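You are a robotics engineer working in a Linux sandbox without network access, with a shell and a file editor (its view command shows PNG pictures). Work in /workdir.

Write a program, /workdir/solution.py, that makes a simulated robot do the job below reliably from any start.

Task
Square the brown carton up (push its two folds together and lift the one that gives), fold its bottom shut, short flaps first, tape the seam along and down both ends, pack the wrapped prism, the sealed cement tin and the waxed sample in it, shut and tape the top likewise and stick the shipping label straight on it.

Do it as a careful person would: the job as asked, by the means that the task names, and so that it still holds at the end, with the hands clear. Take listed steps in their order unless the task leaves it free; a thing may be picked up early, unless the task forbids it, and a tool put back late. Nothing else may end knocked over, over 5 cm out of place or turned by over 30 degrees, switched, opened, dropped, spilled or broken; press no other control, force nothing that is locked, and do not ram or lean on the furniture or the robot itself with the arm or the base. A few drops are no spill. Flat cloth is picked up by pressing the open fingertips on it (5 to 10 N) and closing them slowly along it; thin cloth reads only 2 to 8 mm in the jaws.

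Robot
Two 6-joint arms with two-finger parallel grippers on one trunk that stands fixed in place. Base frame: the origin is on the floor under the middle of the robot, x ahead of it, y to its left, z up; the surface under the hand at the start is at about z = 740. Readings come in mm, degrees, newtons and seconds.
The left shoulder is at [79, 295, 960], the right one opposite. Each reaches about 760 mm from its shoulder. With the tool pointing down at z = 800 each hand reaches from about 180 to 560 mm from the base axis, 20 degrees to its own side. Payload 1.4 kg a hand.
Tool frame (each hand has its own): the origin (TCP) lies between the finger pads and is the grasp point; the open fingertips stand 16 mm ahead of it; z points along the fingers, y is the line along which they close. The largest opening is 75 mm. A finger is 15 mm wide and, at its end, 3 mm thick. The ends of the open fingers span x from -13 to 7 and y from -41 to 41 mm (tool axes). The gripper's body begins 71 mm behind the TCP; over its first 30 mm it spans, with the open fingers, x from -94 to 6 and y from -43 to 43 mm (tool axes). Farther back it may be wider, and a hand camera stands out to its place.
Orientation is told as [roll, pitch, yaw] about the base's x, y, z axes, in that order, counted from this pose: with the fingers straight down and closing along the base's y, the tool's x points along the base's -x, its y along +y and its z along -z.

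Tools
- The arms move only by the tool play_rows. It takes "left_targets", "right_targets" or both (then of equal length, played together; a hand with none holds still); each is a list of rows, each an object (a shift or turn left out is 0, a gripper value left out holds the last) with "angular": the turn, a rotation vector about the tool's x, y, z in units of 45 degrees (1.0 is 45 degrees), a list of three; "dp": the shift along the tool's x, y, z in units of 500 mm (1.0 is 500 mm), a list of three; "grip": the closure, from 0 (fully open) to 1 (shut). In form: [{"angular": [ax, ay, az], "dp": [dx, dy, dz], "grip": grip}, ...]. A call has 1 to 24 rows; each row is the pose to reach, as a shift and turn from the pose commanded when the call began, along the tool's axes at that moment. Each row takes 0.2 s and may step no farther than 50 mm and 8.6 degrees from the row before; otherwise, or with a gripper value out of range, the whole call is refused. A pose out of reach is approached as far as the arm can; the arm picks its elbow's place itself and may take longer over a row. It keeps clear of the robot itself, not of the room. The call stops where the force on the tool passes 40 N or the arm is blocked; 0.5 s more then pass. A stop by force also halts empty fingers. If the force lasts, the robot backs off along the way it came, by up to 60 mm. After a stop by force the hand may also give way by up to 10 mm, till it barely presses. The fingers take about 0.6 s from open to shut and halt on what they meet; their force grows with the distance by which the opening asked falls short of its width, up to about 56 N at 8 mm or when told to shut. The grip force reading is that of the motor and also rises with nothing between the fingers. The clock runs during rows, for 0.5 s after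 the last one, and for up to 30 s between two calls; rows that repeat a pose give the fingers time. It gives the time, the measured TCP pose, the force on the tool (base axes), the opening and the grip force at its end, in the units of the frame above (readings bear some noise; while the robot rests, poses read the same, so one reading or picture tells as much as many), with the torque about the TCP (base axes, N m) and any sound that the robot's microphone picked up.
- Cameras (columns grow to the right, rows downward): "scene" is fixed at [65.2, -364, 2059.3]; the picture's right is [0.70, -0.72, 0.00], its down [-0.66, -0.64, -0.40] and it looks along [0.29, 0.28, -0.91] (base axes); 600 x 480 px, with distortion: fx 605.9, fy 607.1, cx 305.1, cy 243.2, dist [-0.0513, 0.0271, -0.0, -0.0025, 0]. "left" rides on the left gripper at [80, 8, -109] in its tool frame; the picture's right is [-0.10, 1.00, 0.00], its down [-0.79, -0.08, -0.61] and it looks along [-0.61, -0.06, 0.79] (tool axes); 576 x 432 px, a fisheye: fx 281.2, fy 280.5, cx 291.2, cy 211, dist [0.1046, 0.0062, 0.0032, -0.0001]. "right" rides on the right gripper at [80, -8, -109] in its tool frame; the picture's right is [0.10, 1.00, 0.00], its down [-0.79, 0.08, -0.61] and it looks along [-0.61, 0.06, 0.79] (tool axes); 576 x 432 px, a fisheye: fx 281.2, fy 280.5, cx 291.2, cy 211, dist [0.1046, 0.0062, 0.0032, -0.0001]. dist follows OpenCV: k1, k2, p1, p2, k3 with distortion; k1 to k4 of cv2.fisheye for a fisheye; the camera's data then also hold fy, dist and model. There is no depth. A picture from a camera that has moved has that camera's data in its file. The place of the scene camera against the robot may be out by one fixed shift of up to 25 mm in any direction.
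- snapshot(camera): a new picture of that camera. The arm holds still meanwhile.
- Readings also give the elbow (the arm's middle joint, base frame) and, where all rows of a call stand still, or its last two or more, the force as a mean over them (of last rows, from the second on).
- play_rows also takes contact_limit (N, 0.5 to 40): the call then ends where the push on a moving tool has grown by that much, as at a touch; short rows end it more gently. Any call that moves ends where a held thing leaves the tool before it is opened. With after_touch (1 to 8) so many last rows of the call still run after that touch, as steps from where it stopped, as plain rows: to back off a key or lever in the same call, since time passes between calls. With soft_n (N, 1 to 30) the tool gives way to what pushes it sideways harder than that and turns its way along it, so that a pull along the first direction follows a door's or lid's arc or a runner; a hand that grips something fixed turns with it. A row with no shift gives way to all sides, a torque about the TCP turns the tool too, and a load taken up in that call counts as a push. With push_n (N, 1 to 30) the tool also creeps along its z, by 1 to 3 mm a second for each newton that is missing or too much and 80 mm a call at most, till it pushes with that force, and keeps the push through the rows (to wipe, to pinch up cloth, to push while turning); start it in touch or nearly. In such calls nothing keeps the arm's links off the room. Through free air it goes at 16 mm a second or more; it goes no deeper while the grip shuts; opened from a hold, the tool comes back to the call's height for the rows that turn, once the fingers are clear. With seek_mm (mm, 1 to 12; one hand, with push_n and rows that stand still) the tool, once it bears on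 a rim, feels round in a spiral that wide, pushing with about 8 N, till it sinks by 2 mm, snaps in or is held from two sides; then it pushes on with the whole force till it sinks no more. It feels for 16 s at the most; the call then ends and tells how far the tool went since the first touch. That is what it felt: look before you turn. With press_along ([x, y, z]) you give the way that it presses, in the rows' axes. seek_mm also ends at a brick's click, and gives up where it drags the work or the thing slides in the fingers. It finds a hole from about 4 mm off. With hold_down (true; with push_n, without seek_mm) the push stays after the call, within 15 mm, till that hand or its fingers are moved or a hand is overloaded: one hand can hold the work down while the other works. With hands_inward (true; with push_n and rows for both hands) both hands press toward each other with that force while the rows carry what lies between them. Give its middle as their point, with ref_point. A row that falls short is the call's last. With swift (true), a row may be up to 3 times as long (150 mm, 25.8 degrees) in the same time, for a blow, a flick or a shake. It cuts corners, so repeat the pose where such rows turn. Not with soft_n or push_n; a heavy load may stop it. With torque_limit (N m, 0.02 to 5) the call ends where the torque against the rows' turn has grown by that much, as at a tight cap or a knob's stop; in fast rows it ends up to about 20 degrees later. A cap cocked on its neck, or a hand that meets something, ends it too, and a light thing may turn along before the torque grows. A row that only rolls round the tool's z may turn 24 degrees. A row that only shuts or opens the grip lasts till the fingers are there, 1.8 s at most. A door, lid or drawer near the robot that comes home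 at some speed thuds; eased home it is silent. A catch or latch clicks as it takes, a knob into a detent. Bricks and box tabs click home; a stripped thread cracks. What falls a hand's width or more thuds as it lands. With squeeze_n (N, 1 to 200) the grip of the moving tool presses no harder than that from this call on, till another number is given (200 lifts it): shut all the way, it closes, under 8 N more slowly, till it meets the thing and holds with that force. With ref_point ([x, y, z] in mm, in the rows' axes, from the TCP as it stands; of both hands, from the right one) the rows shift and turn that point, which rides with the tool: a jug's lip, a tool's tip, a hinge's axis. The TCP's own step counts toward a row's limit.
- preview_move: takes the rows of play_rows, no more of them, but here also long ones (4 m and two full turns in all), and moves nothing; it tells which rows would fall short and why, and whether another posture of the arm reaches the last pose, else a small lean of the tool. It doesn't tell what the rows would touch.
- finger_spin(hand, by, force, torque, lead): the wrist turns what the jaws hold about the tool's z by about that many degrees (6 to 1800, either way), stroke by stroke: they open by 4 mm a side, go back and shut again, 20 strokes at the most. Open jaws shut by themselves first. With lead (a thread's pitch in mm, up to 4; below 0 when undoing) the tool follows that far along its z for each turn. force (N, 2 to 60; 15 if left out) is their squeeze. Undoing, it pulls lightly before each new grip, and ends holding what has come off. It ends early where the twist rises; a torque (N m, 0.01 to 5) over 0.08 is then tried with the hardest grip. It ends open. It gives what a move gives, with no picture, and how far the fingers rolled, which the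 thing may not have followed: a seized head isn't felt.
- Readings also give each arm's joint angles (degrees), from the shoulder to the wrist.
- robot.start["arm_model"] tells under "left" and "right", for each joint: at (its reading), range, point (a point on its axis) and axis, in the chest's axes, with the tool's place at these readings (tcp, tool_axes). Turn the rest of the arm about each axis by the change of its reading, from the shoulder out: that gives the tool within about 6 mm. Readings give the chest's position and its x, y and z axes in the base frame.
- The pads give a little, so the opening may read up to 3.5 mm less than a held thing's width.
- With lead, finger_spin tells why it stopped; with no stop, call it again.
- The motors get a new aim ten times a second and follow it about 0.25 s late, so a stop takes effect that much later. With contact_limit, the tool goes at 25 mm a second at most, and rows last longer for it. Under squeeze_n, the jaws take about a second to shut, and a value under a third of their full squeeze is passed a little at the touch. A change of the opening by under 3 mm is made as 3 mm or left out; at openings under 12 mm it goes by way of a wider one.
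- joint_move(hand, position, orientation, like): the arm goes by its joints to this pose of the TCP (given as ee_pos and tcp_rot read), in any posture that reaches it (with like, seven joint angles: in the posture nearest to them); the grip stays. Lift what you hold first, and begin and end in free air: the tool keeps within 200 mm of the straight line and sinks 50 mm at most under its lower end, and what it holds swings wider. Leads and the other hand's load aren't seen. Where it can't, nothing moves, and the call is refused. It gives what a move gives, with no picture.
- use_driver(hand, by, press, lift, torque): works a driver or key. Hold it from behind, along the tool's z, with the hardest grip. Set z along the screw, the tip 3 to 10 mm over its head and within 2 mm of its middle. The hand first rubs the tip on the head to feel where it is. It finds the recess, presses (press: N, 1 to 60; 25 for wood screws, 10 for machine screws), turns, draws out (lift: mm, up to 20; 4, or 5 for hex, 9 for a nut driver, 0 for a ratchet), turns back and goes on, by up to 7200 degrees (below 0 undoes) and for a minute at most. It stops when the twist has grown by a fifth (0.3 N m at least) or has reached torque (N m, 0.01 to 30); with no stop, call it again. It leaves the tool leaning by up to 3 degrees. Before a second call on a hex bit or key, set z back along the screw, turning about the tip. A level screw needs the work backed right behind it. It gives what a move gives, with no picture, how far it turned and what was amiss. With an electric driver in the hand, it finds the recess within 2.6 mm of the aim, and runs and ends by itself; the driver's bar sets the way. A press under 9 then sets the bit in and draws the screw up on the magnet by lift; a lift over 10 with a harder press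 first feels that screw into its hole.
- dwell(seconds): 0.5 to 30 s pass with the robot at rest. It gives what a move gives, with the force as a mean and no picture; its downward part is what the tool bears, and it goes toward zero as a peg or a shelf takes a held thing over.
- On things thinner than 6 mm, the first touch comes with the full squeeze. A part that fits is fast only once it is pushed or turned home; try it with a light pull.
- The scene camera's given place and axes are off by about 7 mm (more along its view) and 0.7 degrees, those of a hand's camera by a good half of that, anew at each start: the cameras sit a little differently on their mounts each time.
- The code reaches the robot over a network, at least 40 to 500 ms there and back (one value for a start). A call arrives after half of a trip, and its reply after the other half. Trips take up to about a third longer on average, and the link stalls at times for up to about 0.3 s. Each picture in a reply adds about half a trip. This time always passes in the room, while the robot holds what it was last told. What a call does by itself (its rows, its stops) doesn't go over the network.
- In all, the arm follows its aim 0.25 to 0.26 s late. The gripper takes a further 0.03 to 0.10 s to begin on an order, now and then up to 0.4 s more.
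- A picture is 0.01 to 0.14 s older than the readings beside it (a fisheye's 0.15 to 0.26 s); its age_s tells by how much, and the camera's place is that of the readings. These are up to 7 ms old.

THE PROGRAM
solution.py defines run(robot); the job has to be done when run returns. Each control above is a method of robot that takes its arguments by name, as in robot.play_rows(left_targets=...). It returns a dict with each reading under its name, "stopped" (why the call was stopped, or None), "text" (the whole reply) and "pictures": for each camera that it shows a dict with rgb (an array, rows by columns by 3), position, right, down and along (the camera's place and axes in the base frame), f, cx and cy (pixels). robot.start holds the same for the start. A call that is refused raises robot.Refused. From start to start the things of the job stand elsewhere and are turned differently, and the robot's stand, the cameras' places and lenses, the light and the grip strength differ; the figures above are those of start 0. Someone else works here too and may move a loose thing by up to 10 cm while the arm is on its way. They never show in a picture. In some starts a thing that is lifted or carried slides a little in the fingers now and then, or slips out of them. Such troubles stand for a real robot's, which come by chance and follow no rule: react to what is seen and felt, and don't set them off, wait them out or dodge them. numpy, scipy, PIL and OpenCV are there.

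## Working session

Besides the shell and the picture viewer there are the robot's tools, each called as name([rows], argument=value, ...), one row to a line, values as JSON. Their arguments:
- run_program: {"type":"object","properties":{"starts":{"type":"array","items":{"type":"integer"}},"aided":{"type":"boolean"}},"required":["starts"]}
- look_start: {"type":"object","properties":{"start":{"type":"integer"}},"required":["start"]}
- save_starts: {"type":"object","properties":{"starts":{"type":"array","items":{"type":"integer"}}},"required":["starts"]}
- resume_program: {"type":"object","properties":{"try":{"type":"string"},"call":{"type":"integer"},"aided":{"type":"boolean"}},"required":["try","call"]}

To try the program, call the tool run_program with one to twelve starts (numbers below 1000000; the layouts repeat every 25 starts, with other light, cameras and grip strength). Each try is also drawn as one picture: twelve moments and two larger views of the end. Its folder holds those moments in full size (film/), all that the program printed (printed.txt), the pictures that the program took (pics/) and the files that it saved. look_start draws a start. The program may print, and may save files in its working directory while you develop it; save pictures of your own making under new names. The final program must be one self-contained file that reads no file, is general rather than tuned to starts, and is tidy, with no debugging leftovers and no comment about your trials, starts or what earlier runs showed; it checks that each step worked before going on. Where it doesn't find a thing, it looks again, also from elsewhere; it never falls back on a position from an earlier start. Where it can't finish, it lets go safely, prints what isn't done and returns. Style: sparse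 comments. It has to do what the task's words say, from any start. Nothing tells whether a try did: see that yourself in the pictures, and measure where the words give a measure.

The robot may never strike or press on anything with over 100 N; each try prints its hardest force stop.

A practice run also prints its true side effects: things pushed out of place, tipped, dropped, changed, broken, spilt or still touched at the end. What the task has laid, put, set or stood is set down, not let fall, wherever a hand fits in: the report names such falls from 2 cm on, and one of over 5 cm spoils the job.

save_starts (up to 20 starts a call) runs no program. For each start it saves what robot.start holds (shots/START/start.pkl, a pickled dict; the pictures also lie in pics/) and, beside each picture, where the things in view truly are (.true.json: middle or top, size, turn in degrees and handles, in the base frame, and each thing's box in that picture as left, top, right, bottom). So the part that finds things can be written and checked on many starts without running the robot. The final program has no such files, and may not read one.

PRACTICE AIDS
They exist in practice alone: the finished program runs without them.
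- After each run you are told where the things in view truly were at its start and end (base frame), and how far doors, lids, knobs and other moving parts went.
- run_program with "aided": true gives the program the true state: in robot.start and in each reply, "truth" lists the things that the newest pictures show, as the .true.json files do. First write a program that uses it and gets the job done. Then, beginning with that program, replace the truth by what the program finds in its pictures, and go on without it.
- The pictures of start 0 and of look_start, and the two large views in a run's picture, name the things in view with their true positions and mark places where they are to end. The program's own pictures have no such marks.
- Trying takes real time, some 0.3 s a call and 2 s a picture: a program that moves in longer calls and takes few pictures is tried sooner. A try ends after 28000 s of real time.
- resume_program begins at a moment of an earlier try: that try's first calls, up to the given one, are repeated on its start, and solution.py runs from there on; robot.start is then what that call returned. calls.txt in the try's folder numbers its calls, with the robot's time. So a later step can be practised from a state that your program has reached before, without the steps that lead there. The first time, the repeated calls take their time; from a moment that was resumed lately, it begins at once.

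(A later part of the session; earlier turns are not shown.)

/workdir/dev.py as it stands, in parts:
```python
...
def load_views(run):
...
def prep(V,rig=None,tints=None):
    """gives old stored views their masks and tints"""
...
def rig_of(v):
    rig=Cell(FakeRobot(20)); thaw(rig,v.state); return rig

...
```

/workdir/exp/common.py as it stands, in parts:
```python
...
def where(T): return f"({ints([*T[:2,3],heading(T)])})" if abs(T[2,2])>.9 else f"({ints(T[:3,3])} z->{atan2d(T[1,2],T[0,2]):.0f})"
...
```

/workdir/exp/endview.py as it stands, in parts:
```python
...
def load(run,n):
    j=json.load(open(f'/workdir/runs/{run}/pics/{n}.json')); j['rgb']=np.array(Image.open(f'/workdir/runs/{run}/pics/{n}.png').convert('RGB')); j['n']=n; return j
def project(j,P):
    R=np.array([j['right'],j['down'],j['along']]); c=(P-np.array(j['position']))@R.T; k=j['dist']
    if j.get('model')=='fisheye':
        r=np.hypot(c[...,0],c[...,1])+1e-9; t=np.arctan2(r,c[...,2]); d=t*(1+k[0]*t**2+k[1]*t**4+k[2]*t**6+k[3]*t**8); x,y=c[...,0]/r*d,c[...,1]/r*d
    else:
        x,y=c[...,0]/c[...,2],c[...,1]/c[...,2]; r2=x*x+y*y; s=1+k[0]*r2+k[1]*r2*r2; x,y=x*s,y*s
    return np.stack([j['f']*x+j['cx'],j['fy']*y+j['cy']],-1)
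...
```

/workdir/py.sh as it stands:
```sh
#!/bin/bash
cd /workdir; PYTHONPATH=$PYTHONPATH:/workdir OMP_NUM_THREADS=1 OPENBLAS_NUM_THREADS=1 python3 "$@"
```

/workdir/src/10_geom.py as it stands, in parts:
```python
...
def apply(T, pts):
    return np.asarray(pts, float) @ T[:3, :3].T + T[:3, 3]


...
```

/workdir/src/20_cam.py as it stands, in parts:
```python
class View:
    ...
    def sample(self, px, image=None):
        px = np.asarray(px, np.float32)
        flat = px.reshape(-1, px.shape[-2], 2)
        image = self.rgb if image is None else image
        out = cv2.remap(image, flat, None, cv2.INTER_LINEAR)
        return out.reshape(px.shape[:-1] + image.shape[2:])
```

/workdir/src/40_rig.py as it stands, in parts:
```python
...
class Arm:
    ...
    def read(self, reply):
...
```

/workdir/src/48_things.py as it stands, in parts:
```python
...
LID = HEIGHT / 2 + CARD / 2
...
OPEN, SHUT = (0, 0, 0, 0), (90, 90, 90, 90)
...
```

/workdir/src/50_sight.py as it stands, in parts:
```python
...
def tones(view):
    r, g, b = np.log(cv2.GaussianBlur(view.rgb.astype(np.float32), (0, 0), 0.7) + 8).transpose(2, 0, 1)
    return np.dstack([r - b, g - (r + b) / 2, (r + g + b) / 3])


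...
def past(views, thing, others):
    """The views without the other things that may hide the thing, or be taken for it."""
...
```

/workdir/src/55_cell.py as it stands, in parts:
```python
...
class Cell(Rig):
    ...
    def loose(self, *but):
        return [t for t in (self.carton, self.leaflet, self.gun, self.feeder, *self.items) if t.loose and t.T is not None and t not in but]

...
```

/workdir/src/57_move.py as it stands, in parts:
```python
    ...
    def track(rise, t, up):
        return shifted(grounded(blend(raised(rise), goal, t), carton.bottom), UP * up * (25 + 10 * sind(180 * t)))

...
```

View /workdir/v/a.png

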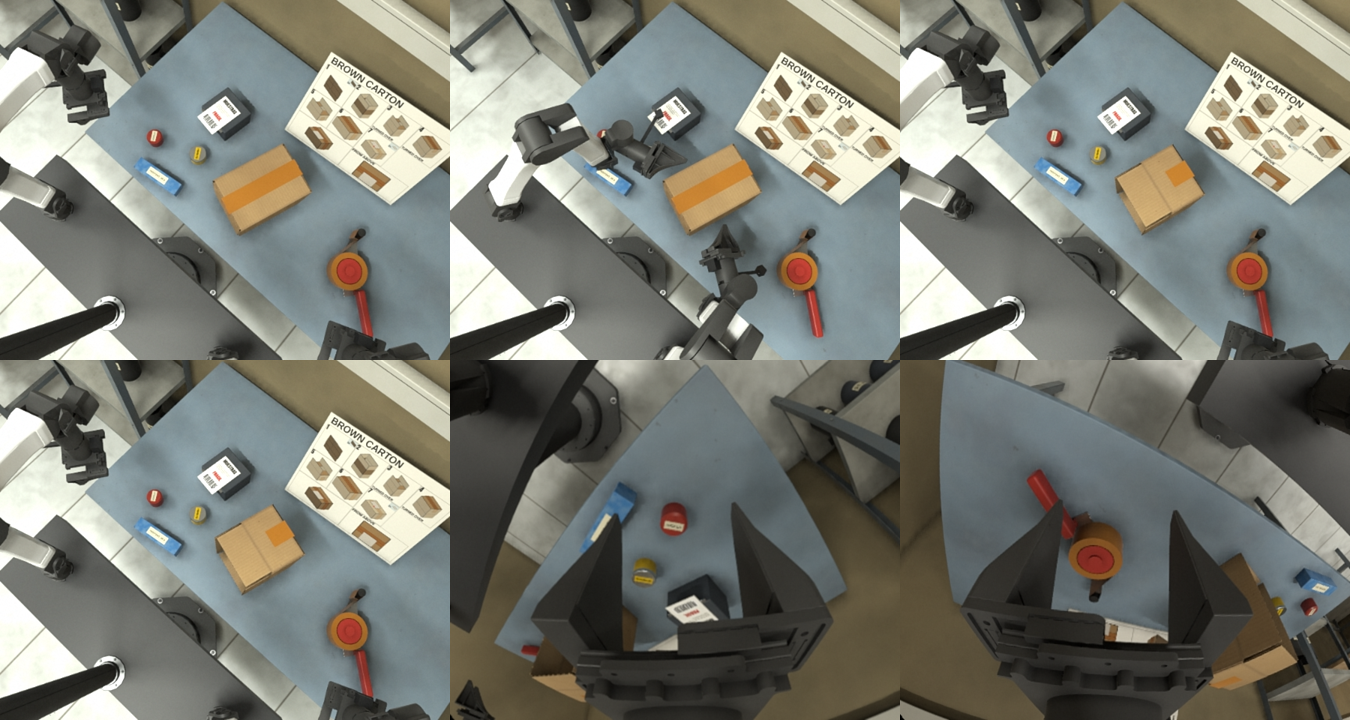

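```bash
cd /workdir && cat src/50_sight.py src/80_job.py
```

```text
def ramp(value, low, high):
    return np.clip((value - low) / (high - low), 0, 1)


# From a pixel's warmth (red over blue), green and light, all as logs against the table's, to its share of a colour.
COLOURS = {
    "table": lambda w, g, l: ramp(np.abs(w), 0.14, 0.07) * ramp(l, -0.6, -0.45) * ramp(l, 0.4, 0.25),
    "card": lambda w, g, l: ramp(w, 0.08, 0.66) * ramp(np.abs(g - 0.06), 0.22, 0.14),
    "red": lambda w, g, l: ramp(g, 0, -0.3),
    "yellow": lambda w, g, l: ramp(g, 0.17, 0.3),
    "blue": lambda w, g, l: ramp(w, -0.02, -0.36),
    "warm": lambda w, g, l: ramp(w, 0.03, 0.2),
    "white": lambda w, g, l: ramp(l, -0.1, 0.35) * ramp(w, 0.6, 0.4),
    "paper": lambda w, g, l: ramp(w, 0.62, 0.34) * ramp(w, 0.04, 0.14) * ramp(l, -0.25, 0),
    "dark": lambda w, g, l: ramp(l, -0.12, -0.42) * ramp(np.abs(w - 0.1), 0.25, 0.12),
}


def tones(view):
    r, g, b = np.log(cv2.GaussianBlur(view.rgb.astype(np.float32), (0, 0), 0.7) + 8).transpose(2, 0, 1)
    return np.dstack([r - b, g - (r + b) / 2, (r + g + b) / 3])


def level_grid(z, step):
    x, y = np.meshgrid(np.arange(150.0, 1100, step), np.arange(-1000.0, 800, step), indexing="ij")
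    return np.dstack([x, y, np.full_like(x, z)])


def table_tone(views):
    """The table is the coldest large surface before the robot."""
    points, found = level_grid(TABLE, 8)[26:80, 65:170], []
    for view in views:
        px = view.project(points)
        found.append(view.sample(px, tones(view))[view.sample(px, view.clear) > 0.9])
    found = np.vstack(found)
    found = found[found[:, 2] > np.median(found[:, 2]) - 0.25]
    return np.median(found[np.abs(found[:, 0] - np.percentile(found[:, 0], 18)) < 0.06], 0)


def share(view, colour):
    if colour not in view.shares:
        view.shares[colour] = COLOURS[colour](*(tones(view) - view.tints[view.camera]).transpose(2, 0, 1)).astype(np.float32)
    return view.shares[colour]


def clear_of(view, things, margin=0):
    """Which pixels are clear of the robot and, by so many pixels, of the things."""
    clear = view.clear.copy()
    for solid in (apply(thing.T, solid) for thing in things for solid in sum(thing.looks.values(), [])):
        if apply(inv(view.T), solid)[:, 2].min() > 0:
            cv2.fillConvexPoly(clear, cv2.convexHull(view.project((solid + solid[:, None]) / 2).reshape(-1, 2).astype(np.int32)), 0)
    return cv2.erode(clear, np.ones((2 * margin + 1,) * 2, np.uint8))


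def past(views, thing, others):
    """The views without the other things that may hide the thing, or be taken for it."""
    views = [copy.copy(view) for view in views]
    for view in views:
        far = {t: norm(apply(t.T, t.middle) - view.T[:3, 3]) for t in (thing, *others) if t.T is not None}
        view.clear = clear_of(view, [t for t in others if t.hint == thing.hint or far[t] < far.get(thing, 0)], 1)
    return views


def level_map(views, colour, z, others=()):
    """The share of a colour all over a level plane, leaving out the other things."""
    grid = level_grid(z, 5)
    total, weight = np.zeros((2, *grid.shape[:2]), np.float32)
    for view in views:
        px, sight = view.project(grid), grid - view.T[:3, 3]
        seen = view.sample(px, clear_of(view, others)) * (-sight[..., 2] > 0.5 * np.linalg.norm(sight, axis=-1))
        total += view.sample(px, share(view, colour)) * seen
        weight += seen
    return grid, total / np.maximum(weight, 1)


def table_outline(views, known):
    """The convex hull of what is seen of the table top, and of points known to lie on it."""
    grid, table = level_map(views, "table", TABLE)
    count, labels, stats, _ = cv2.connectedComponentsWithStats(
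        cv2.morphologyEx((table > 0.55).astype(np.uint8), cv2.MORPH_OPEN, cv2.getStructuringElement(cv2.MORPH_ELLIPSE, (7, 7))))
    large = [k for k in range(1, count) if stats[k, 4] > 0.04 * stats[1:, 4].max()]
    return cv2.convexHull(np.vstack([grid[np.isin(labels, large)], *known])[:, :2].astype(np.float32))


def silhouette(solids, eye, step):
    """Points on the outline of convex solids as seen from the eye, as weights of their corners, and the normals there."""
    corners = np.vstack(solids) - eye
    local = corners @ axes(corners.mean(0), x=(1, 0.3, 0.1))
    weights, normals, cones, first = [], [], [], 0
    for solid in solids if local[:, 2].min() > 15 else []:
        own = local[first:first + len(solid)]
        a = first + cv2.convexHull((1000 * own[:, :2] / own[:, 2:]).astype(np.float32), returnPoints=False)[:, 0]
        b, first = np.roll(a, -1), first + len(solid)
        n = np.cross(corners[b], corners[a])
        cones.append(n / (np.linalg.norm(n, axis=1)[:, None] + 1e-9))
        run = np.r_[0, np.cumsum(np.linalg.norm(n, axis=1) / np.linalg.norm(corners[a], axis=1))]
        edge, t = np.divmod(np.interp(np.arange(step / 2, run[-1], step), run, np.arange(len(run))), 1)
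        edge, pick = edge.astype(int), np.eye(len(corners))
        weights.append(pick[a[edge]] * (1 - t[:, None]) + pick[b[edge]] * t[:, None])
        normals.append(cones[-1][edge])
    weights, normals = np.vstack([np.zeros((0, len(corners))), *weights]), np.vstack([np.zeros((0, 3)), *normals])
    free = np.ones(len(weights), bool)
    for cone, off in itertools.product(cones, (0.3, 5)):
        free &= ((weights @ corners + off * normals) @ cone.T).max(1) > 0
    return weights[free], normals[free]


def edges(view, colour, points, normals, reach):
    """Searches so far (mm) along the normals for where a colour ends: which points show, which have an edge, and how far out."""
    pixel = max(0.6, norm(points.mean(0) - view.T[:3, 3]) / view.f[0])
    steps = np.arange(-6 - round(2 * reach / pixel), 7 + round(2 * reach / pixel)) * pixel / 2
    lines = view.project(points[:, None] + normals[:, None] * steps[:, None])
    own, clear = view.sample(lines, share(view, colour)), view.sample(lines, view.clear) > 0.9
    fits = clear[:, :-12] & clear[:, 12:] & (np.maximum(own[:, :-12], own[:, 3:-9]) > 0.65) & (own[:, 12:] < 0.4)
    slope = (own[:, 4:-8] - own[:, 8:-4]) * fits
    peak = np.abs(np.arange(slope.shape[1]) - slope.argmax(1)[:, None]) <= 3
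    weight = np.maximum(slope, 0) ** 2 * peak + 1e-12
    return clear[:, len(steps) // 2], slope.max(1) > 0.15, weight @ steps[6:-6] / weight.sum(1)


def traced(looks, views, reach, step=8.0):
    """For each view and colour: the outline's weights, the edges found, their normals, and how many points show."""
    for view, (colour, solids) in itertools.product(views, looks.items()):
        weights, normals = silhouette(solids, view.T[:3, 3], step)
        if len(weights):
            points = weights @ np.vstack(solids)
            shown, good, out = edges(view, colour, points, normals, reach)
            yield view, colour, weights[good], (points + normals * out[:, None])[good], normals[good], (shown | good).sum()


def placed(looks, T):
    return {colour: [apply(T, solid) for solid in solids] for colour, solids in looks.items()}


def nudged(T, x):
    return pose(T[:3, 3] + (x[0], x[1], 0), rz(x[2]) @ T[:3, :3])


def robust_fit(misfit, x, scale, weight, rounds=2):
    """Gauss-Newton steps on Cauchy-weighted misfits, with a unit prior on x. Also gives the doubt that is left."""
    for _ in range(rounds):
        r = misfit(x)
        J = np.column_stack([(misfit(x + d * 1e-3) - r) / 1e-3 for d in np.eye(len(x))])
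        step = np.zeros(len(x))
        for _ in range(6):
            w = weight ** 2 / (1 + ((r + J @ step) / scale) ** 2)
            spread = np.linalg.inv(J.T @ (J * w[:, None]) + np.eye(len(x)))
            step = -spread @ (J.T @ (w * r) + x)
        x = x + step
    return x, np.sqrt(np.diag(spread))


def fit_outline(shape, doubt, views, reaches=(12, 8, 5, 4)):
    """Fits the numbers that shape() takes to the pictures. Also gives their doubt and the share of the outline that agrees."""
    def misfit(x):
        corners = {colour: np.vstack(solids) for colour, solids in shape(x * doubt).items()}
        return np.concatenate([[0]] + [((w @ corners[colour] - p) * n).sum(1) for _, colour, w, p, n, _ in found])

    x = np.zeros(len(doubt))
    for reach in reaches:
        found = list(traced(shape(x * doubt), views, reach))
        x, left = robust_fit(misfit, x, reach / 2.5, 0.25, 1)
    return x * doubt, left * doubt, (np.abs(misfit(x)) < 3.5).sum() / (4 + sum(f[-1] for f in found))


def agreement(looks, views, shifts, depth):
    """How well the outline agrees with the pictures after each of the shifts."""
    total, count = np.zeros(len(shifts)), 1
    for view, (colour, solids) in itertools.product(views, looks.items()):
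        weights, normals = silhouette(solids, view.T[:3, 3], np.ptp(np.vstack(solids), axis=0).max() / 12)
        if len(weights):
            inner, outer = (view.project(weights @ np.vstack(solids) + side * depth * normals + shifts[:, None]) for side in (-1, 1))
            own = share(view, colour)
            value = view.sample(inner, own) * (1 - view.sample(outer, own)) * view.sample(outer, view.clear) - view.sample(inner, share(view, "table"))
            total += (value * view.sample(inner, view.clear)).sum(1)
            count += len(weights)
    return total / count


def sweep(thing, views, T, reach, turn):
    """The best pose on a coarse grid round T."""
    corners = np.vstack(sum(thing.looks.values(), []))
    size, middle = np.ptp(corners, axis=0), (corners.min(0) + corners.max(0)) / 2
    step = 12.0 if size[1] > 125 else 7.0
    line = np.arange(-(reach // step), reach // step + 1) * step
    shifts = np.array([(x, y, 0) for x in line for y in line if math.hypot(x, y) <= reach])
    turns = np.linspace(-turn, turn, 1 + 2 * math.ceil(turn * size.max() / step / 130)) if thing.period else [0]
    best = (-math.inf, T)
    for P in (turned(T, rz(a), apply(T, middle)) for a in turns):
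        values = agreement(placed(thing.looks, P), views, shifts, 0.75 * step)
        if values.max() > best[0]:
            best = (values.max(), shifted(P, shifts[values.argmax()]))
    return best


def shows(thing, views, T, colour=None):
    """The largest share of one of a thing's main parts that one of the views shows, in this colour if one is given."""
    parts = [apply(T, np.vstack([corners.mean(0) + (corners - corners.mean(0)) * k for k in (0.15, 0.35, 0.55, 0.75)]))
             for corners in next(iter(thing.looks.values()))[:thing.main_parts]]
    return max(v.sample(v.project(points), v.clear * (share(v, colour) if colour else 1)).mean() for v in views for points in parts)


def refine(thing, views, T, within=4):
    """How well the pictures fit the thing near T (0 where they do not place it within so many mm), and its pose."""
    x, doubt, agreed = fit_outline(lambda x: placed(thing.looks, nudged(T, x)), vec(12, 12, 6 if thing.period else 0.01), views)
    return agreed * (doubt[:2].max() < within and shows(thing, views, nudged(T, x), thing.hint) > 0.1), nudged(T, x)


def track(thing, views, T):
    """Like refine, for a thing that may have been shifted."""
    near = refine(thing, views, T)
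    if near[0] > 0.66:
        return near
    far = refine(thing, views, sweep(thing, views, T, 130, 45)[1])
    return far if far[0] > near[0] + 0.05 else near


def likeliest(found):
    return max([(0.0, None), *found], key=lambda f: f[0])


def corner_of(blank, views):
    """How far the lying carton stands open, where it lay or else nearby."""
    def fit(corner, T):
        x, _, agreed = fit_outline(lambda x: placed(blank.solids(corner and max(6, corner + x[3])), nudged(T, x)), vec(10, 10, 4, 8), views)
        return agreed + 0.06 * (corner == 0), corner and max(6, corner + x[3])

    for reach in (0, 150):
        score, corner = max(fit(a, sweep(Blank(a), views, blank.T, reach, 45)[1] if reach else blank.T) for a in (0, 20, 40, 55, 70, 85))
        if score > 0.6:
            return corner
    return blank.corner


def discover(thing, stance, views, table, others):
    """Like refine, for a thing that may lie anywhere on the table."""
    corners = apply(stance, np.vstack(next(iter(thing.looks.values()))))
    size, middle = np.ptp(corners, axis=0), (corners.min(0) + corners.max(0)) / 2
    grid, hint = level_map(views, thing.hint, middle[2], others)
    on_top = cv2.fillConvexPoly(np.zeros(hint.shape, np.uint8), ((table[:, 0] - grid[0, 0, :2]) / 5)[:, ::-1].astype(np.int32), 1)
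    hint, found = cv2.GaussianBlur(hint * on_top, (0, 0), size[:2].min() / 15), []
    for _ in range(5):
        seed = grid[np.unravel_index(hint.argmax(), hint.shape)]
        if hint.max() > 0.04:
            T = place(seed, rz(-90), middle) @ stance
            best = sorted(views, key=lambda v: -shows(thing, [v], T) - 0.2 * (not v.fisheye))
            found.append(sweep(thing, best[:2], T, 20 + size.max() / 4, thing.period / 2))
        hint *= np.linalg.norm(grid - seed, axis=-1) > 30 + size.max() / 3
    return likeliest(refine(thing, views, T) for _, T in sorted(found, key=lambda f: -f[0])[:3])


STEPS = [("measuring the arms", Cell.calibrate), ("finding the things", Cell.survey), ("squaring the carton", square),
         ("folding the short bottom flaps", fold_short), ("folding the long bottom flaps", fold_long), ("taping the bottom", tape),
         ("turning the carton over", tip_over), ("packing the prism", lambda rig: pack(rig, 0)),
         ("packing the tin", lambda rig: pack(rig, 1)), ("packing the sample", lambda rig: pack(rig, 2)),
         ("folding the short top flaps", fold_short), ("folding the long top flaps", fold_long),
         ("taping the top", tape), ("sticking the label on", label), ("putting the tape gun back", return_gun)]


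def withdraw(rig, hand):
    """Takes a hand out of the work; what it carries goes back on the table."""
    arm = rig.arm[hand]
    thing = arm.held
    if thing and (arm.grasp is None or abs(arm.opening - thing.width) > 0.7 * thing.width):
        thing.loose = True
        arm.hold(None)
    if not arm.held:
        rig.grip(hand, min(75, arm.opening + 14))
    way = [arm.goal @ pose((0, 0, 0 if arm.held else -35))]
    while len(way) < 12 and room(arm.balls(arm.solve(way[-1])[0]), rig.things()) < 15 and arm.solve(shifted(way[-1], UP * 20))[1] > 0:
        way.append(shifted(way[-1], UP * 20))
    if room(arm.balls(), rig.things()) < 15:
        rig.go(hand, *way, mm=12)
    rig.resync(hand)
    if arm.held and thing is not rig.label:
        bring_over(rig, hand, thing.T)
        set_down(rig, hand, thing.T)


def let_go(rig):
    for h in HANDS:
        rig.resync(h)
    rig.run({h: [arm.q] for h, arm in rig.arm.items()})
    for h in HANDS:
        withdraw(rig, h)
    rig.park()


def attempt(rig, step):
    """Does a step, and after a setback looks at everything anew and tries again."""
    for again in range(9):
        try:
            if again:
                let_go(rig)
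                if rig.gun.home is not None:
                    rig.survey()
            step(rig)
            return True
        except (Trouble, rig.robot.Refused) as trouble:
            print("setback:", trouble)
            dev_trouble(rig, trouble)  # dev
            rig.setbacks += 1
    return False


def run(robot):
    rig = Cell(robot)
    for k, (_, step) in enumerate(STEPS):
        if not attempt(rig, step):
            attempt(rig, let_go)
            print("not done:", ", ".join(name for name, _ in STEPS[k:]))
            return
    print("done")
```

```bash
cd /workdir && grep -n "def taped" -A22 src/70_tape.py; grep -n "guesses" src/*.py; grep -n "def standing_up" -A75 src/57_move.py | head -130
```

```text
270:def taped(carton, views, line):
271-    """Whether a line shows tape, which even through its gloss is redder than the card beside it, wherever it is in view."""
272-    bare = 0
273-    for view in views:
274-        px = view.project(apply(carton.T, np.array(line)[:, None] + np.outer((0, -8, 8, -56, -44, 44, 56), (0, 1, 0))))
275-        redness = np.where(view.sample(px, view.clear) > 0.9, view.sample(px, tones(view)) @ (1, -2.5, 0), np.nan)
276-        redness = redness[np.isfinite(redness[:, :3]).all(1) & (np.isfinite(redness[:, 3:]).sum(1) > 1)]
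277-        contrast = np.array([np.abs(row[:3] - np.nanmedian(row[3:])).max() for row in redness])
278-        log("   tape", "".join(str(int(min(9, 10 * c))) for c in contrast))  # dev
279-        bare += (contrast < max(0.09, np.median(contrast) / 2)).sum() if len(contrast) else 0
280-    return bare < 3
src/55_cell.py:33:        self.table, self.guesses = None, []
src/55_cell.py:95:    def find(self, thing, views, *guesses):
src/55_cell.py:100:            score, T = likeliest(track(thing, views, T) for T in (*guesses, thing.T) if T is not None)
src/55_cell.py:130:        self.find(carton, views, *self.guesses)
src/55_cell.py:131:        self.guesses = []
src/57_move.py:94:        rig.guesses = [goal]
src/57_move.py:96:        carton.T, rig.guesses = goal, [carton.T]
src/60_square.py:164:        rig.guesses = [goal]
src/60_square.py:169:        rig.carton.T, rig.guesses = goal, [B]
347:def standing_up(rig, carton, start, goal, things):
348-    """Stands the lying carton up by a flap. Where the wrist cannot lie level, the open jaws first raise the flap."""
349-    highest = max(range(4), key=lambda side: start[2, :3] @ SIDES[side])
350-    heel, axis = apply(start, -SIDES[highest] * HALF - UP * carton.bottom), np.cross(start[:3, 2], UP)
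351-
352-    def raised(angle):
353-        return turned(start, rotvec(axis * angle), heel)
354-
355-    def track(rise, t, up):
356-        return shifted(grounded(blend(raised(rise), goal, t), carton.bottom), UP * up * (25 + 10 * sind(180 * t)))
357-
358-    def raising(rise, grasp, count):
359-        return [pose((raised(a) @ grasp)[:3, 3], (raised(rise) @ grasp)[:3, :3]) for a in np.linspace(0, rise, count if rise else 1)]
360-
361-    def options():
362-        for rise, side in [(0, side) for side in range(4)] + [(20, highest), (35, highest)]:
363-            way = [track(rise, t, 0 < t < 1) for t in (0, 0.25, 0.5, 0.75, 1)]
364-            tight = min(room(moved(T, wire(carton.boxes)), things) for T in way)
365-            if tight > -8:
366-                for cost, poses, grasp in pinches(carton, side, way):
367-                    first = raising(rise, grasp, 1)[0]
368-                    yield cost + rise / 8 + max(0, 28 - tight, 43 - 4 * tight), [first @ pose((0, 0, -45)), first] + poses, (rise, grasp)
369-
370-    def move():
371-        rise, grasp = way
372-        log("   stand", hand, rise, ints(grasp[:3, 3]), grasp[:3, 2], round(cost))  # dev
373-        take_flap(rig, hand, *raising(rise, grasp, 8))
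374-        steps = ([(0, k / 4) for k in range(1, 5)] + [(t, 1) for t in np.linspace(0, 1, len(between(raised(rise), goal, 12, 4)))]
375-                 + [(1, k / 6) for k in range(6, -1, -1)])
376-        poses = [track(rise, *step) for step in steps]
377-        loads = [min(1, 2 * up) * carton.weight * np.r_[UP, np.cross(UP, T[:3, :3] @ grasp[:3, 3]) / 1000] for T, (_, up) in zip(poses, steps)]
378-        rig.run({hand: [T @ grasp for T in poses]}, push={hand: loads}, rest=2)
379-        trace(rig, "stood")  # dev
380-        leave_flap(rig, hand)
381-
382-    ways = list(options())
383-    cost, way, hand = min((choose(rig, h, ways, things, 40) + (h,) for h in HANDS), key=lambda plan: plan[0])
384-    return cost, way and move
```

```bash
cd /workdir && ls runs | awk -F_ '$1>=126' | tr '\n' ' '; echo; sed -n '/== 6/,/== 8/p' runs/141_start136/log.txt | grep -v "^ *tip\|^ *drag" | cut -c1-150 | head -40; ls src; cat src/9*.py | head -80
```

```text
126_start26 126_start29 126_start30 126_start31 126_start35 127_start33 127_start36 127_start41 127_start55 127_start56 128_start34 128_start37 128_start39 128_start45 128_start46 129_start39 130_start36 131_start39 132_start39 133_start39 134_start47 134_start54 134_start60 134_start81 135_start100 135_start101 135_start102 135_start103 135_start104 136_start105 136_start106 136_start107 136_start108 137_start105 138_start113 138_start115 138_start117 138_start118 138_start119 139_start109 139_start110 139_start111 139_start112 139_start114 140_start111 141_start116 141_start120 141_start121 141_start122 141_start136 142_start123 142_start124 142_start125 142_start126 142_start127 143_start128 143_start129 143_start130 143_start131 143_start132 
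== 6 turning the carton over #374 t771 cpu86 th 90 - - - -/- - - -
position tipping_cost (510 -77 -18) here 15
== 7 packing the prism #389 t806 cpu87 th 89 - 90 90 -/- 0 1 0
position packing_cost (527 -83 854 z->165) here 999
   goal (439 -282 -106) 61
   stand right 0 47 -77 114 [-0.3  0.  -1. ] 9
   stood #398 th 89 off -59 -211 36 rot 69 70 68 - 90 90 90/0 0 0 0
position packing_cost (437 -277 -105) here 54
   ready wrapped prism 999 (487 -71 -20) 16
shift wrapped prism left (524 183 -14) to (487 -71 -20) 4
    own 406 wrapped prism 0.91 (523 184 -14) err 0 -4 0 0
   took wrapped prism 39.8
pack wrapped prism right 11 17 48
    own 424 wrapped prism 0.91 (483 -76 -21) err -1 -4 0 0
   took wrapped prism 39.8
   down 0 0 3 #439 th 89 off 0 1 0 rot 0 0 -1 90 90 90 90/0 0 0 0
   inside wrapped prism None 3768
    in 443 wrapped prism 1.00 (479 -306 -102) err -2 -4 0 2
== 8 packing the tin #447 t926 cpu104 th 89 - 90 90 90/0 0 0 0
10_geom.py
20_cam.py
30_space.py
40_rig.py
45_choice.py
48_things.py
50_sight.py
52_calib.py
55_cell.py
57_move.py
60_square.py
65_fold.py
70_tape.py
72_pack.py
74_label.py
80_job.pycat: 'src/9*.py': No such file or directory
```

```bash
cd /workdir && cat mk.sh; cat exp/devhooks.py 2>/dev/null | head -5; ls exp | tr '\n' ' '; sed -n 1,110p src/57_move.py
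```

```text
#!/bin/bash
# mk.sh LAST_STEP [markK.pkl [experiment.py]] -> solution.py (dev build)
cd /workdir
cat src/[1-8]*.py exp/common.py exp/lib.py > solution.py; echo "LAST=${1:-99}" >> solution.py
[ -n "$2" ] && python3 -c "import base64,zlib;print('SAVED='+repr(base64.b64encode(zlib.compress(open('$2','rb').read()))))" >> solution.py
[ -n "$3" ] && cat $3 >> solution.py; python3 -m py_compile solution.py
ba.py ba2.py ba3.py ba4.py ba5.py ba6.py ba7.py common.py drypatch.py e1.py e10.py e11.py e12.py e13.py e14.py e15.py e16.py e17.py e18.py e19.py e2.py e20.py e21.py e22.py e23.py e24.py e25.py e26.py e27.py e28.py e29.py e3.py e30.py e31.py e32.py e33.py e34.py e35.py e36.py e37.py e38.py e39.py e4.py e40.py e41.py e42.py e5.py e6.py e7.py e8.py e9.py e_roll.py endview.py fade.pkl fade.py fing.py fing2.py fr.py gunoff.py inhand.py k1.py k2.py k3.py k4.py k5.py k6.py k7.py k8.py k9.py lib.py lib0.py m20_cal.json m20_open.json m3_cal.json m3_over.json m3_slipped.json m3_sq.json m3_up.json map.py markat.py mklay.py moves.py old2_60_work.py old_60_work.py pnp.py q1.py q2.py reg.py see.py t1.py t2.py t3.py t_cal.py tails.py tails2.py v1.py watchstat.py z.py 

PALM = np.array([(x, 0, -71, 0) for x in range(-94, 7, 10)], float)
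LYING_PLACE = vec(450, -90)
PACKING_PLACE = {"left": (415, 45, -105), "right": (440, -310, -90)}


def footing(rig, thing, T, spare=(), fee=5):
    """The cost of a place for a thing: near the table's edge or near other things. Those to spare can be moved off."""
    lowest = moved(T, wire(thing.boxes))
    overhang = -min(rig.inland(p) for p in lowest[lowest[:, 2] < TABLE + 5][::2])
    brink = max(0, (62 if thing is rig.carton else 42) - rig.inland(apply(T, thing.middle)))
    if brink > 12 and T is not thing.T:
        return math.inf
    cost = 2 * brink + max(0, overhang) / 6 * (thing is not rig.gun)
    for other in rig.loose(thing):
        wanted = 40 if other in rig.items else 30
        least = min(thing.distance(thing.T, other) - 3, 14)
        way = [blend(thing.T, T, t) for t in (0.25, 0.5, 0.75) if thing not in rig.items]
        apart = thing.distance(T, other)
        if other in spare:
            cost += fee * (apart < wanted or any(thing.distance(P, other) < least for P in way))
        elif apart < least or any(thing.distance(P, other) < least for P in way):
            return math.inf
        else:
            cost += max(0, wanted - apart) / 3
    return cost


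def find_place(at, usuals, spread, ground, cost, most=120):
    """The best place near the usual ones (x, y, heading), and its cost. `ground` is quick to reckon, `cost` is slow."""
    def total(steps):
        T = at(*(steps * spread))
        fee = ((steps - centres) ** 2).sum(1).min() / 2 + ground(T)
        return (fee + cost(T), T) if fee < best[0] else NO_PLAN

    centres, best, tried, since = np.divide(usuals, spread), NO_PLAN, [vec(999, 999, 999)], 0
    heap = sorted((np.dot(steps, steps) / 2, False, tuple(centre + steps)) for centre in centres for steps in itertools.product(range(-7, 8), repeat=3))
    while heap and heap[0][0] < best[0] and len(tried) < most and since < 6 + best[0]:
        fee, grounded_yet, steps = heapq.heappop(heap)
        if np.abs(np.subtract(tried, steps)).sum(1).min() < 1.5:
            continue
        if not grounded_yet:
            heapq.heappush(heap, (fee + ground(at(*np.multiply(steps, spread))), True, steps))
            continue
        tried.append(vec(*steps))
        found = total(tried[-1])
        if found[0] < best[0]:
            best, start = found, tried[-1]
        since += best is not NO_PLAN
    for step in [size * way for size in (0.7, -0.7, 0.35, -0.35) for way in np.eye(3)] if best is not NO_PLAN else []:
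        found = total(start + step)
        if found[0] < best[0]:
            best, start = found, start + step
    return best


def position(rig, cost, usuals, mover, enough):
    """Brings the carton to where the next step costs little. mover(rig, goal, things) gives a cost and the move."""
    carton, fixed, spread = rig.carton, rig.things(rig.carton, *rig.items), (18, 28, 8)

    def ground(T):
        return footing(rig, carton, T, rig.items)

    def moving(T):
        return mover(rig, T, fixed)[0] / 2

    def halfway(goal):
        way = find_place(carton.at, [(*goal[:2, 3], heading(goal))], spread, ground, moving, 400)
        if carton.T[2, 2] < 0.9 and way[0] > 60:
            facing = wrap(170 - atan2d(carton.T[1, 2], carton.T[0, 2]))
            way = cheapest([way, find_place(lambda *x: nudged(carton.T, x), [(*(LYING_PLACE - carton.T[:2, 3]), facing)], spread, ground,
                                            lambda T: total_of(lambda: moving(T), lambda: min(30, standing_up(rig, carton, T, goal, fixed)[0])), 400)])
        require(way[0] < math.inf, "the carton is out of reach")
        return way[1]

    for patience in (6, 15, 25, 35, 45, 55, 65, 999):
        standing = carton.T[2, 2] > 0.9
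        here = ground(carton.T) + cost(rig, carton.T, fixed) if standing else math.inf
        log("position", cost.__name__, where(carton.T), "here", round(min(here, 999)))  # dev
        if here < enough + patience:
            return
        there, goal = find_place(carton.at, usuals, spread, ground, lambda T: total_of(lambda: cost(rig, T, fixed), lambda: min(moving(T), 25)))
        log("   goal", goal is not None and where(goal), round(min(there, 999)))  # dev
        if goal is None or here < ground(goal) + cost(rig, goal, fixed) + patience:
            break
        enough = ground(goal) + cost(rig, goal, fixed)
        if moving(goal) > 25:
            goal = halfway(goal)
            log("   via", where(goal))  # dev
        make_room(rig, [blend(carton.T, goal, t) for t in np.linspace(0, 1, 6)])
        move = mover(rig, goal, rig.things(carton))[1]
        require(move, "the carton cannot be moved")
        rig.guesses = [goal]
        move()
        carton.T, rig.guesses = goal, [carton.T]
        rig.review()
    require(here < math.inf, "no place for the carton is in reach")


def total_of(*costs):
    """The sum of costs that are reckoned only while it is finite."""
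    total = 0.0
    for cost in costs:
        total += cost() if total < math.inf else 0
    return total


def from_above(T):
    return [shifted(T, UP * 65), T]
```

```bash
cd /workdir && cat > exp/stance.py <<'E'
exec(open('/workdir/dev.py').read())
runs=[r for r in sorted(os.listdir('/workdir/runs')) if int(r.split('_')[0])>=122 and os.path.exists(f'/workdir/runs/{r}/views.z')]
cases=[]
for r in runs:
    try: V=load_views(r)
    except Exception as e: print(r,'skip',e); continue
    for i,v in enumerate(V[:-2]):
        if [w.camera for w in V[i:i+3]]!=['scene','left','right']: continue
        rig=rig_of(v); c=rig.carton
        if not isinstance(c,Carton) or not rig.guesses or abs(rig.guesses[0][2,2]-c.T[2,2])<.5: continue
        vs=past(prep(V[i:i+3],rig,rig.tints),c,rig.loose(c))
        a=track(c,vs,c.T); b=track(c,vs,rig.guesses[0])
        a1=track(c,vs[:1],c.T); b1=track(c,vs[:1],rig.guesses[0])
        kind='tip' if c.upper==SHUT else 'up1' if c.lower==OPEN else 'up2'
        print(r,i,kind,f'{a[0]:.2f} {b[0]:.2f} | scene {a1[0]:.2f} {b1[0]:.2f}','<<<' if a[0]<b[0]+.1 else '',flush=True)
        cases.append((r,i,kind,a[1],b[1]))
pickle.dump(cases,open('/workdir/exp/stance.pkl','wb'))
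E
./py.sh exp/stance.py > /tmp/o.txt 2>&1; for k in tip up1 up2; do echo $k; grep " $k " /tmp/o.txt | awk '{printf "%s:%s/%s%s  ", substr($1,10),$4,$5,$10} END {print ""}'; done; grep -v " tip \| up1 \| up2 " /tmp/o.txt | tail
```

```text
tip
14:0.67/0.63<<<  22:0.70/0.60  23:0.69/0.53  14:0.69/0.51  2:0.58/0.57<<<  24:0.76/0.42  26:0.67/0.37  29:0.76/0.47  30:0.71/0.35  31:0.61/0.57<<<  35:0.72/0.66<<<  33:0.80/0.52  36:0.83/0.50  41:0.78/0.46  55:0.68/0.51  56:0.73/0.49  34:0.72/0.51  37:0.68/0.61<<<  39:0.67/0.40  45:0.77/0.52  46:0.69/0.36  47:0.71/0.62<<<  54:0.67/0.40  60:0.76/0.55  81:0.72/0.60  105:0.74/0.49  106:0.70/0.44  107:0.67/0.68<<<  108:0.73/0.39  113:0.76/0.55  115:0.62/0.39  117:0.74/0.41  118:0.69/0.45  119:0.68/0.58  116:0.69/0.51  120:0.70/0.50  121:0.68/0.49  122:0.69/0.59  136:0.57/0.35  
up1
14:0.73/0.19  22:0.75/0.22  23:0.76/0.39  1:0.18/0.32<<<  14:0.76/0.20  2:0.82/0.40  24:0.77/0.46  1:0.81/0.41  26:0.63/0.33  29:0.73/0.17  30:0.73/0.20  31:0.80/0.43  35:0.76/0.19  33:0.74/0.26  36:0.80/0.22  41:0.75/0.32  55:0.75/0.21  56:0.76/0.42  34:0.78/0.38  37:0.77/0.45  39:0.78/0.00  45:0.74/0.25  46:0.71/0.37  47:0.81/0.21  54:0.74/0.22  60:0.77/0.25  81:0.72/0.41  105:0.74/0.00  106:0.78/0.43  107:0.83/0.40  108:0.69/0.30  113:0.79/0.36  115:0.77/0.47  117:0.77/0.27  118:0.79/0.44  119:0.76/0.38  111:0.77/0.46  116:0.74/0.32  120:0.81/0.42  121:0.77/0.49  122:0.67/0.24  136:0.80/0.22  
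up2
14:0.85/0.28  22:0.80/0.37  23:0.86/0.29  14:0.83/0.26  2:0.81/0.34  24:0.77/0.37  26:0.74/0.33  29:0.80/0.37  30:0.69/0.25  31:0.83/0.39  35:0.85/0.36  33:0.78/0.25  36:0.73/0.00  41:0.85/0.38  55:0.79/0.25  56:0.80/0.35  34:0.80/0.32  37:0.75/0.00  39:0.79/0.28  45:0.87/0.31  46:0.75/0.32  47:0.87/0.40  54:0.81/0.00  60:0.81/0.00  81:0.88/0.41  105:0.74/0.22  106:0.87/0.34  107:0.76/0.42  108:0.78/0.00  113:0.88/0.46  115:0.85/0.31  117:0.89/0.39  118:0.83/0.24  119:0.82/0.36  116:0.80/0.37  120:0.87/0.39  121:0.73/0.33  122:0.87/0.38  136:0.74/0.11  
```

```bash
cd /workdir && sed -n 225,330p src/70_tape.py
```

```text
    return [(450, -100, -30) if carton.lower == OPEN else (480, -170, -60)]


def run_seam(rig, stroke, things, steady):
    left = rig.arm["left"]
    rig.travel("right", stroke.hand(*stroke.step[:3]), things, speed=0.7)
    stroke.check_hold()
    stroke.go((-END, FIRST, 92, 0, 0), (-END, FIRST, 92, 6.5, 0), rest=3)
    stroke.learn(vec(-END - stroke.roller()[0], 0, 0))
    rips = stroke.go((-END, -36, 92, 6.5, 1), mm=1.5)
    rips += stroke.go((-END, -8, 92, 6.5, 1), (-END, 2, 92, 3, 1), (-END + 3, 18, 91, 0.5, 0), (-98, 19, 90, 0.5, 0), mm=5)
    require(rips, "the tape has not taken on the first end")
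    stroke.go((-95, 12, 90, 0.5, 0), (-92, 12, 90, 0.5, -4), (-85, 12, 89, 0.5, -7), (-42, 12, 83, 0.5, -7))
    rig.carton.fold(SHUT)
    trace(rig, "on")  # dev
    rig.run({"left": [left.aim] * 3}, push={"left": [-UP * 12, -UP * 6, UP * 0]})
    rig.go("left", shifted(left.goal, UP * 25 + stroke.S[:3, 0] * 20))
    rig.travel("left", steady[0] if steady else rig.parks["left"], things, opening=0 if steady else 75)
    stroke.check_hold()
    if steady:
        stroke.go((*on_top(stroke.brink), 0.5, -7))
        rig.go("left", shifted(steady[1], UP * 20))
        rig.go("left", steady[1], mm=7)
        rig.run({"left": [steady[1]] * 4}, push={"left": [-UP * force for force in (4, 8, 13, 18)]})
    stroke.go((*on_top(90), 0.5, -7))
    stroke.check_hold()
    stroke.learn(UP * (9.5 - stroke.roller()[2]))
    trace(rig, "held")  # dev
    stroke.go((106, 12, 38, 0.5, -6), (114, 13, 36, 0, 0), (END, 10, 36, 0, 0), (END, -12, 36, 0, -1), mm=5)
    stroke.go((END - 6, -14, 36, -3.5, -1), mm=2, rest=2)
    # The tape takes only under a firm push. The full carton cannot be held here, so the roller keeps it sliding.
    push, slide = (-8, 0) if steady else (-4.7, SLIDE)
    wall = np.clip(stroke.roller()[0] + 1, END - 16, END)
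    for z, ahead in ((-18, 0.27), (-30, 0.4), (-41, 0.58), (-49, 0.8), (CUT, 1)):
        stroke.go((wall - slide * ahead, z, 36, push, -1), mm=1.5)
    stroke.go((wall - slide, CUT, 60, -3.5, -1))
    rig.carton.T = rig.carton.T @ pose((wall - stroke.roller()[0], 0, 0))
    stroke.go((wall - slide, CUT, 60, 0, 0), (END + 25, CUT, 60, 0, 0))
    trace(rig, f"cut {rips}")  # dev
    if steady:
        rig.run({"left": [steady[1]] * 3}, push={"left": [-UP * 12, -UP * 6, UP * 0]})
        rig.go("left", shifted(steady[1], UP * 20), steady[0])
        rig.park("left")


def taped(carton, views, line):
    """Whether a line shows tape, which even through its gloss is redder than the card beside it, wherever it is in view."""
    bare = 0
    for view in views:
        px = view.project(apply(carton.T, np.array(line)[:, None] + np.outer((0, -8, 8, -56, -44, 44, 56), (0, 1, 0))))
        redness = np.where(view.sample(px, view.clear) > 0.9, view.sample(px, tones(view)) @ (1, -2.5, 0), np.nan)
        redness = redness[np.isfinite(redness[:, :3]).all(1) & (np.isfinite(redness[:, 3:]).sum(1) > 1)]
        contrast = np.array([np.abs(row[:3] - np.nanmedian(row[3:])).max() for row in redness])
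        log("   tape", "".join(str(int(min(9, 10 * c))) for c in contrast))  # dev
        bare += (contrast < max(0.09, np.median(contrast) / 2)).sum() if len(contrast) else 0
    return bare < 3
```

```bash
cd /workdir && sed -n '281,$p' src/70_tape.py; grep -n "taped(" src/*.py; grep -n "^def tape(" -A48 src/70_tape.py; cat > exp/stance2.py <<'E'
exec(open('/workdir/dev.py').read())
cases=[c for c in pickle.load(open('/workdir/exp/stance.pkl','rb')) if c[2]=='tip']
def con(T,view,line):
    px = view.project(apply(T, np.array(line)[:, None] + np.outer((0, -8, 8, -56, -44, 44, 56), (0, 1, 0))))
    redness = np.where(view.sample(px, view.clear) > 0.9, view.sample(px, tones(view)) @ (1, -2.5, 0), np.nan)
    redness = redness[np.isfinite(redness[:, :3]).all(1) & (np.isfinite(redness[:, 3:]).sum(1) > 1)]
    c=np.array([np.abs(row[:3] - np.nanmedian(row[3:])).max() for row in redness])
    return "".join(str(int(min(9, 10 * x))) for x in c)+' %d'%(c < max(0.09, np.median(c) / 2)).sum()
line=[(x,0,LID) for x in range(-90,91,20)]
for r,i,kind,Ta,Tb in cases:
    V=load_views(r); rig=rig_of(V[i]); prep(V[i:i+3],rig,rig.tints)
    j=max(k for k in range(i-2) if [w.camera for w in V[k:k+3]]==['scene','left','right'])
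    r0=rig_of(V[j+3]); c=r0.carton; vs=past(prep(V[j:j+3],r0,r0.tints),c,r0.loose(c))
    up=track(c,vs,c.T); end=track(c,vs,rig.carton.T)
    print(r[:3],r[9:],'on end:',con(Tb,V[i],line),'| upright:',con(up[1],V[j],line),f'{up[0]:.2f}/{end[0]:.2f}')
E
./py.sh exp/stance2.py
```

```text
src/70_tape.py:205:    require(taped(carton, rig.review()[:1], [(x, 0, LID) for x in range(-100, 101, 5)]), "there is no tape on the seam")
src/70_tape.py:221:    require(taped(carton, facing, tail), "the tape does not reach down an end")
src/70_tape.py:270:def taped(carton, views, line):
191:def tape(rig):
192-    """Shuts the long flaps and runs the gun up one end, along the seam and down the other end."""
193-    carton, right = rig.carton, rig.arm["right"]
194-    position(rig, taping_cost, taping_place(carton), dragging if carton.upper == SHUT else carrying, 70)
195-    B, things = carton.T, rig.things(carton, rig.gun)
196-    grasp, pin = stroke_for(rig, B, things)[1], pin_for(rig, B, things)[1]
197-    require(grasp is not None and pin, "the seam is out of reach")
198-    steady = steadying(rig, Stroke(rig, B, grasp), things)[1] if carton.lower == OPEN else None
199-    ready_gun(rig, grasp)
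200-    take(rig, "right", rig.gun, grasp)
201-    rig.go("right", shifted(right.goal, UP * 90), mm=12)
202-    pin_flaps(rig, pin)
203-    run_seam(rig, Stroke(rig, B, right.grasp), things + [carton_body(B, top=LID)], steady)
204-    put_gun_down(rig)
205-    require(taped(carton, rig.review()[:1], [(x, 0, LID) for x in range(-100, 101, 5)]), "there is no tape on the seam")
206-    carton.tapings += 1
207-    # The bottom's first end faces away from both hands; that the tape took there has been heard.
208-    if carton.lower != OPEN:
209-        check_end(rig, "right", 1, (265, -110, 160))
210-    check_end(rig, "left", -1, (-270, 0, 190))
211-    rig.park()
212-
213-
214-def check_end(rig, hand, end, eye):
215-    """Makes sure, from near the eye, that the tape goes down an end wall."""
216-    carton, wall = rig.carton, vec(end * HALF[0], 0, 10)
217-    views = rig.peek(hand, apply(carton.T, wall), apply(carton.T, eye))
218-    facing = [view for view in views if end * unit(apply(inv(carton.T), view.T[:3, 3]) - wall)[0] > 0.35]
219-    tail = [(wall[0], 0, LID - down) for down in range(10, 53 if carton.tapings < 3 else 38)]
220-    log("   end", end, [(ints(e), round(unit(e - wall)[0], 2)) for view in views for e in [apply(inv(carton.T), view.T[:3, 3])]])  # dev
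221-    require(taped(carton, facing, tail), "the tape does not reach down an end")
222-
223-
224-def taping_place(carton):
225-    return [(450, -100, -30) if carton.lower == OPEN else (480, -170, -60)]
226-
227-
228-def run_seam(rig, stroke, things, steady):
229-    left = rig.arm["left"]
230-    rig.travel("right", stroke.hand(*stroke.step[:3]), things, speed=0.7)
231-    stroke.check_hold()
232-    stroke.go((-END, FIRST, 92, 0, 0), (-END, FIRST, 92, 6.5, 0), rest=3)
233-    stroke.learn(vec(-END - stroke.roller()[0], 0, 0))
234-    rips = stroke.go((-END, -36, 92, 6.5, 1), mm=1.5)
235-    rips += stroke.go((-END, -8, 92, 6.5, 1), (-END, 2, 92, 3, 1), (-END + 3, 18, 91, 0.5, 0), (-98, 19, 90, 0.5, 0), mm=5)
236-    require(rips, "the tape has not taken on the first end")
237-    stroke.go((-95, 12, 90, 0.5, 0), (-92, 12, 90, 0.5, -4), (-85, 12, 89, 0.5, -7), (-42, 12, 83, 0.5, -7))
238-    rig.carton.fold(SHUT)
239-    trace(rig, "on")  # dev
122 14 on end: 0000023340 6 | upright: 3333333333 0 0.85/0.32
122 22 on end: 0000003330 7 | upright: 3333333333 0 0.96/0.45
122 23 on end: 0000003330 7 | upright: 3333333333 0 0.90/0.38
123 14 on end: 0000023340 6 | upright: 3333333333 0 0.89/0.36
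123 2 on end: 0000023340 6 | upright: 3333333333 0 0.91/0.38
123 24 on end: 0000003330 7 | upright: 3333333333 0 0.93/0.38
126 26 on end: 4000000020 7 | upright: 3333333333 0 0.82/0.34
126 29 on end: 0000003330 7 | upright: 3333333333 0 0.91/0.43
126 30 on end: 0000033340 6 | upright: 3333333333 0 0.89/0.38
126 31 on end: 0000003330 7 | upright: 3333333333 0 0.95/0.42
126 35 on end: 0000012010 7 | upright: 3333333333 0 0.90/0.55
127 33 on end: 0000003330 7 | upright: 3333333333 0 0.84/0.44
127 36 on end: 0000003330 7 | upright: 3333433333 0 0.81/0.40
127 41 on end: 0000013330 6 | upright: 3333333333 0 0.87/0.45
127 55 on end: 0000003330 7 | upright: 3333333333 0 0.82/0.54
127 56 on end: 0000023340 6 | upright: 3333333333 0 0.91/0.37
128 34 on end: 0000023330 6 | upright: 3333333333 0 0.93/0.33
128 37 on end: 0000003330 7 | upright: 3333333333 0 0.90/0.42
128 39 on end: 0000013330 6 | upright: 3333333333 0 0.86/0.31
128 45 on end: 0000023340 6 | upright: 3333333333 0 0.95/0.58
128 46 on end: 0000013320 6 | upright: 3333333333 0 0.86/0.35
134 47 on end: 0000003330 7 | upright: 3333333333 0 0.94/0.44
134 54 on end: 0000002111 6 | upright: 3333333333 0 0.80/0.37
134 60 on end: 0000033350 6 | upright: 3333333333 0 0.92/0.45
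134 81 on end: 0000003330 7 | upright: 3333333333 0 0.85/0.38
136 105 on end: 0000003330 7 | upright: 3333333333 0 0.89/0.38
136 106 on end: 0000003332 6 | upright: 3333333333 0 0.86/0.42
136 107 on end: 0000013330 6 | upright: 3333333333 0 0.96/0.36
136 108 on end: 0000023340 6 | upright: 3333333333 0 0.88/0.46
138 113 on end: 0000001335 6 | upright: 3333333333 0 0.85/0.54
138 115 on end: 0000003330 7 | upright: 3333333333 0 0.79/0.33
138 117 on end: 0000003330 7 | upright: 3333433334 0 0.88/0.40
138 118 on end: 0000003336 6 | upright: 3333333333 0 0.80/0.42
138 119 on end: 0000003340 6 | upright: 3333333333 0 0.89/0.42
141 116 on end: 0000003340 7 | upright: 3333333333 0 0.85/0.37
141 120 on end: 0000003330 7 | upright: 3333333333 0 0.87/0.37
141 121 on end: 0000003340 7 | upright: 3333333333 0 0.87/0.35
141 122 on end: 0000003330 7 | upright: 3333333333 0 0.93/0.43
141 136 on end: 0000033340 6 | upright: 3333333333 0 0.81/0.38
```

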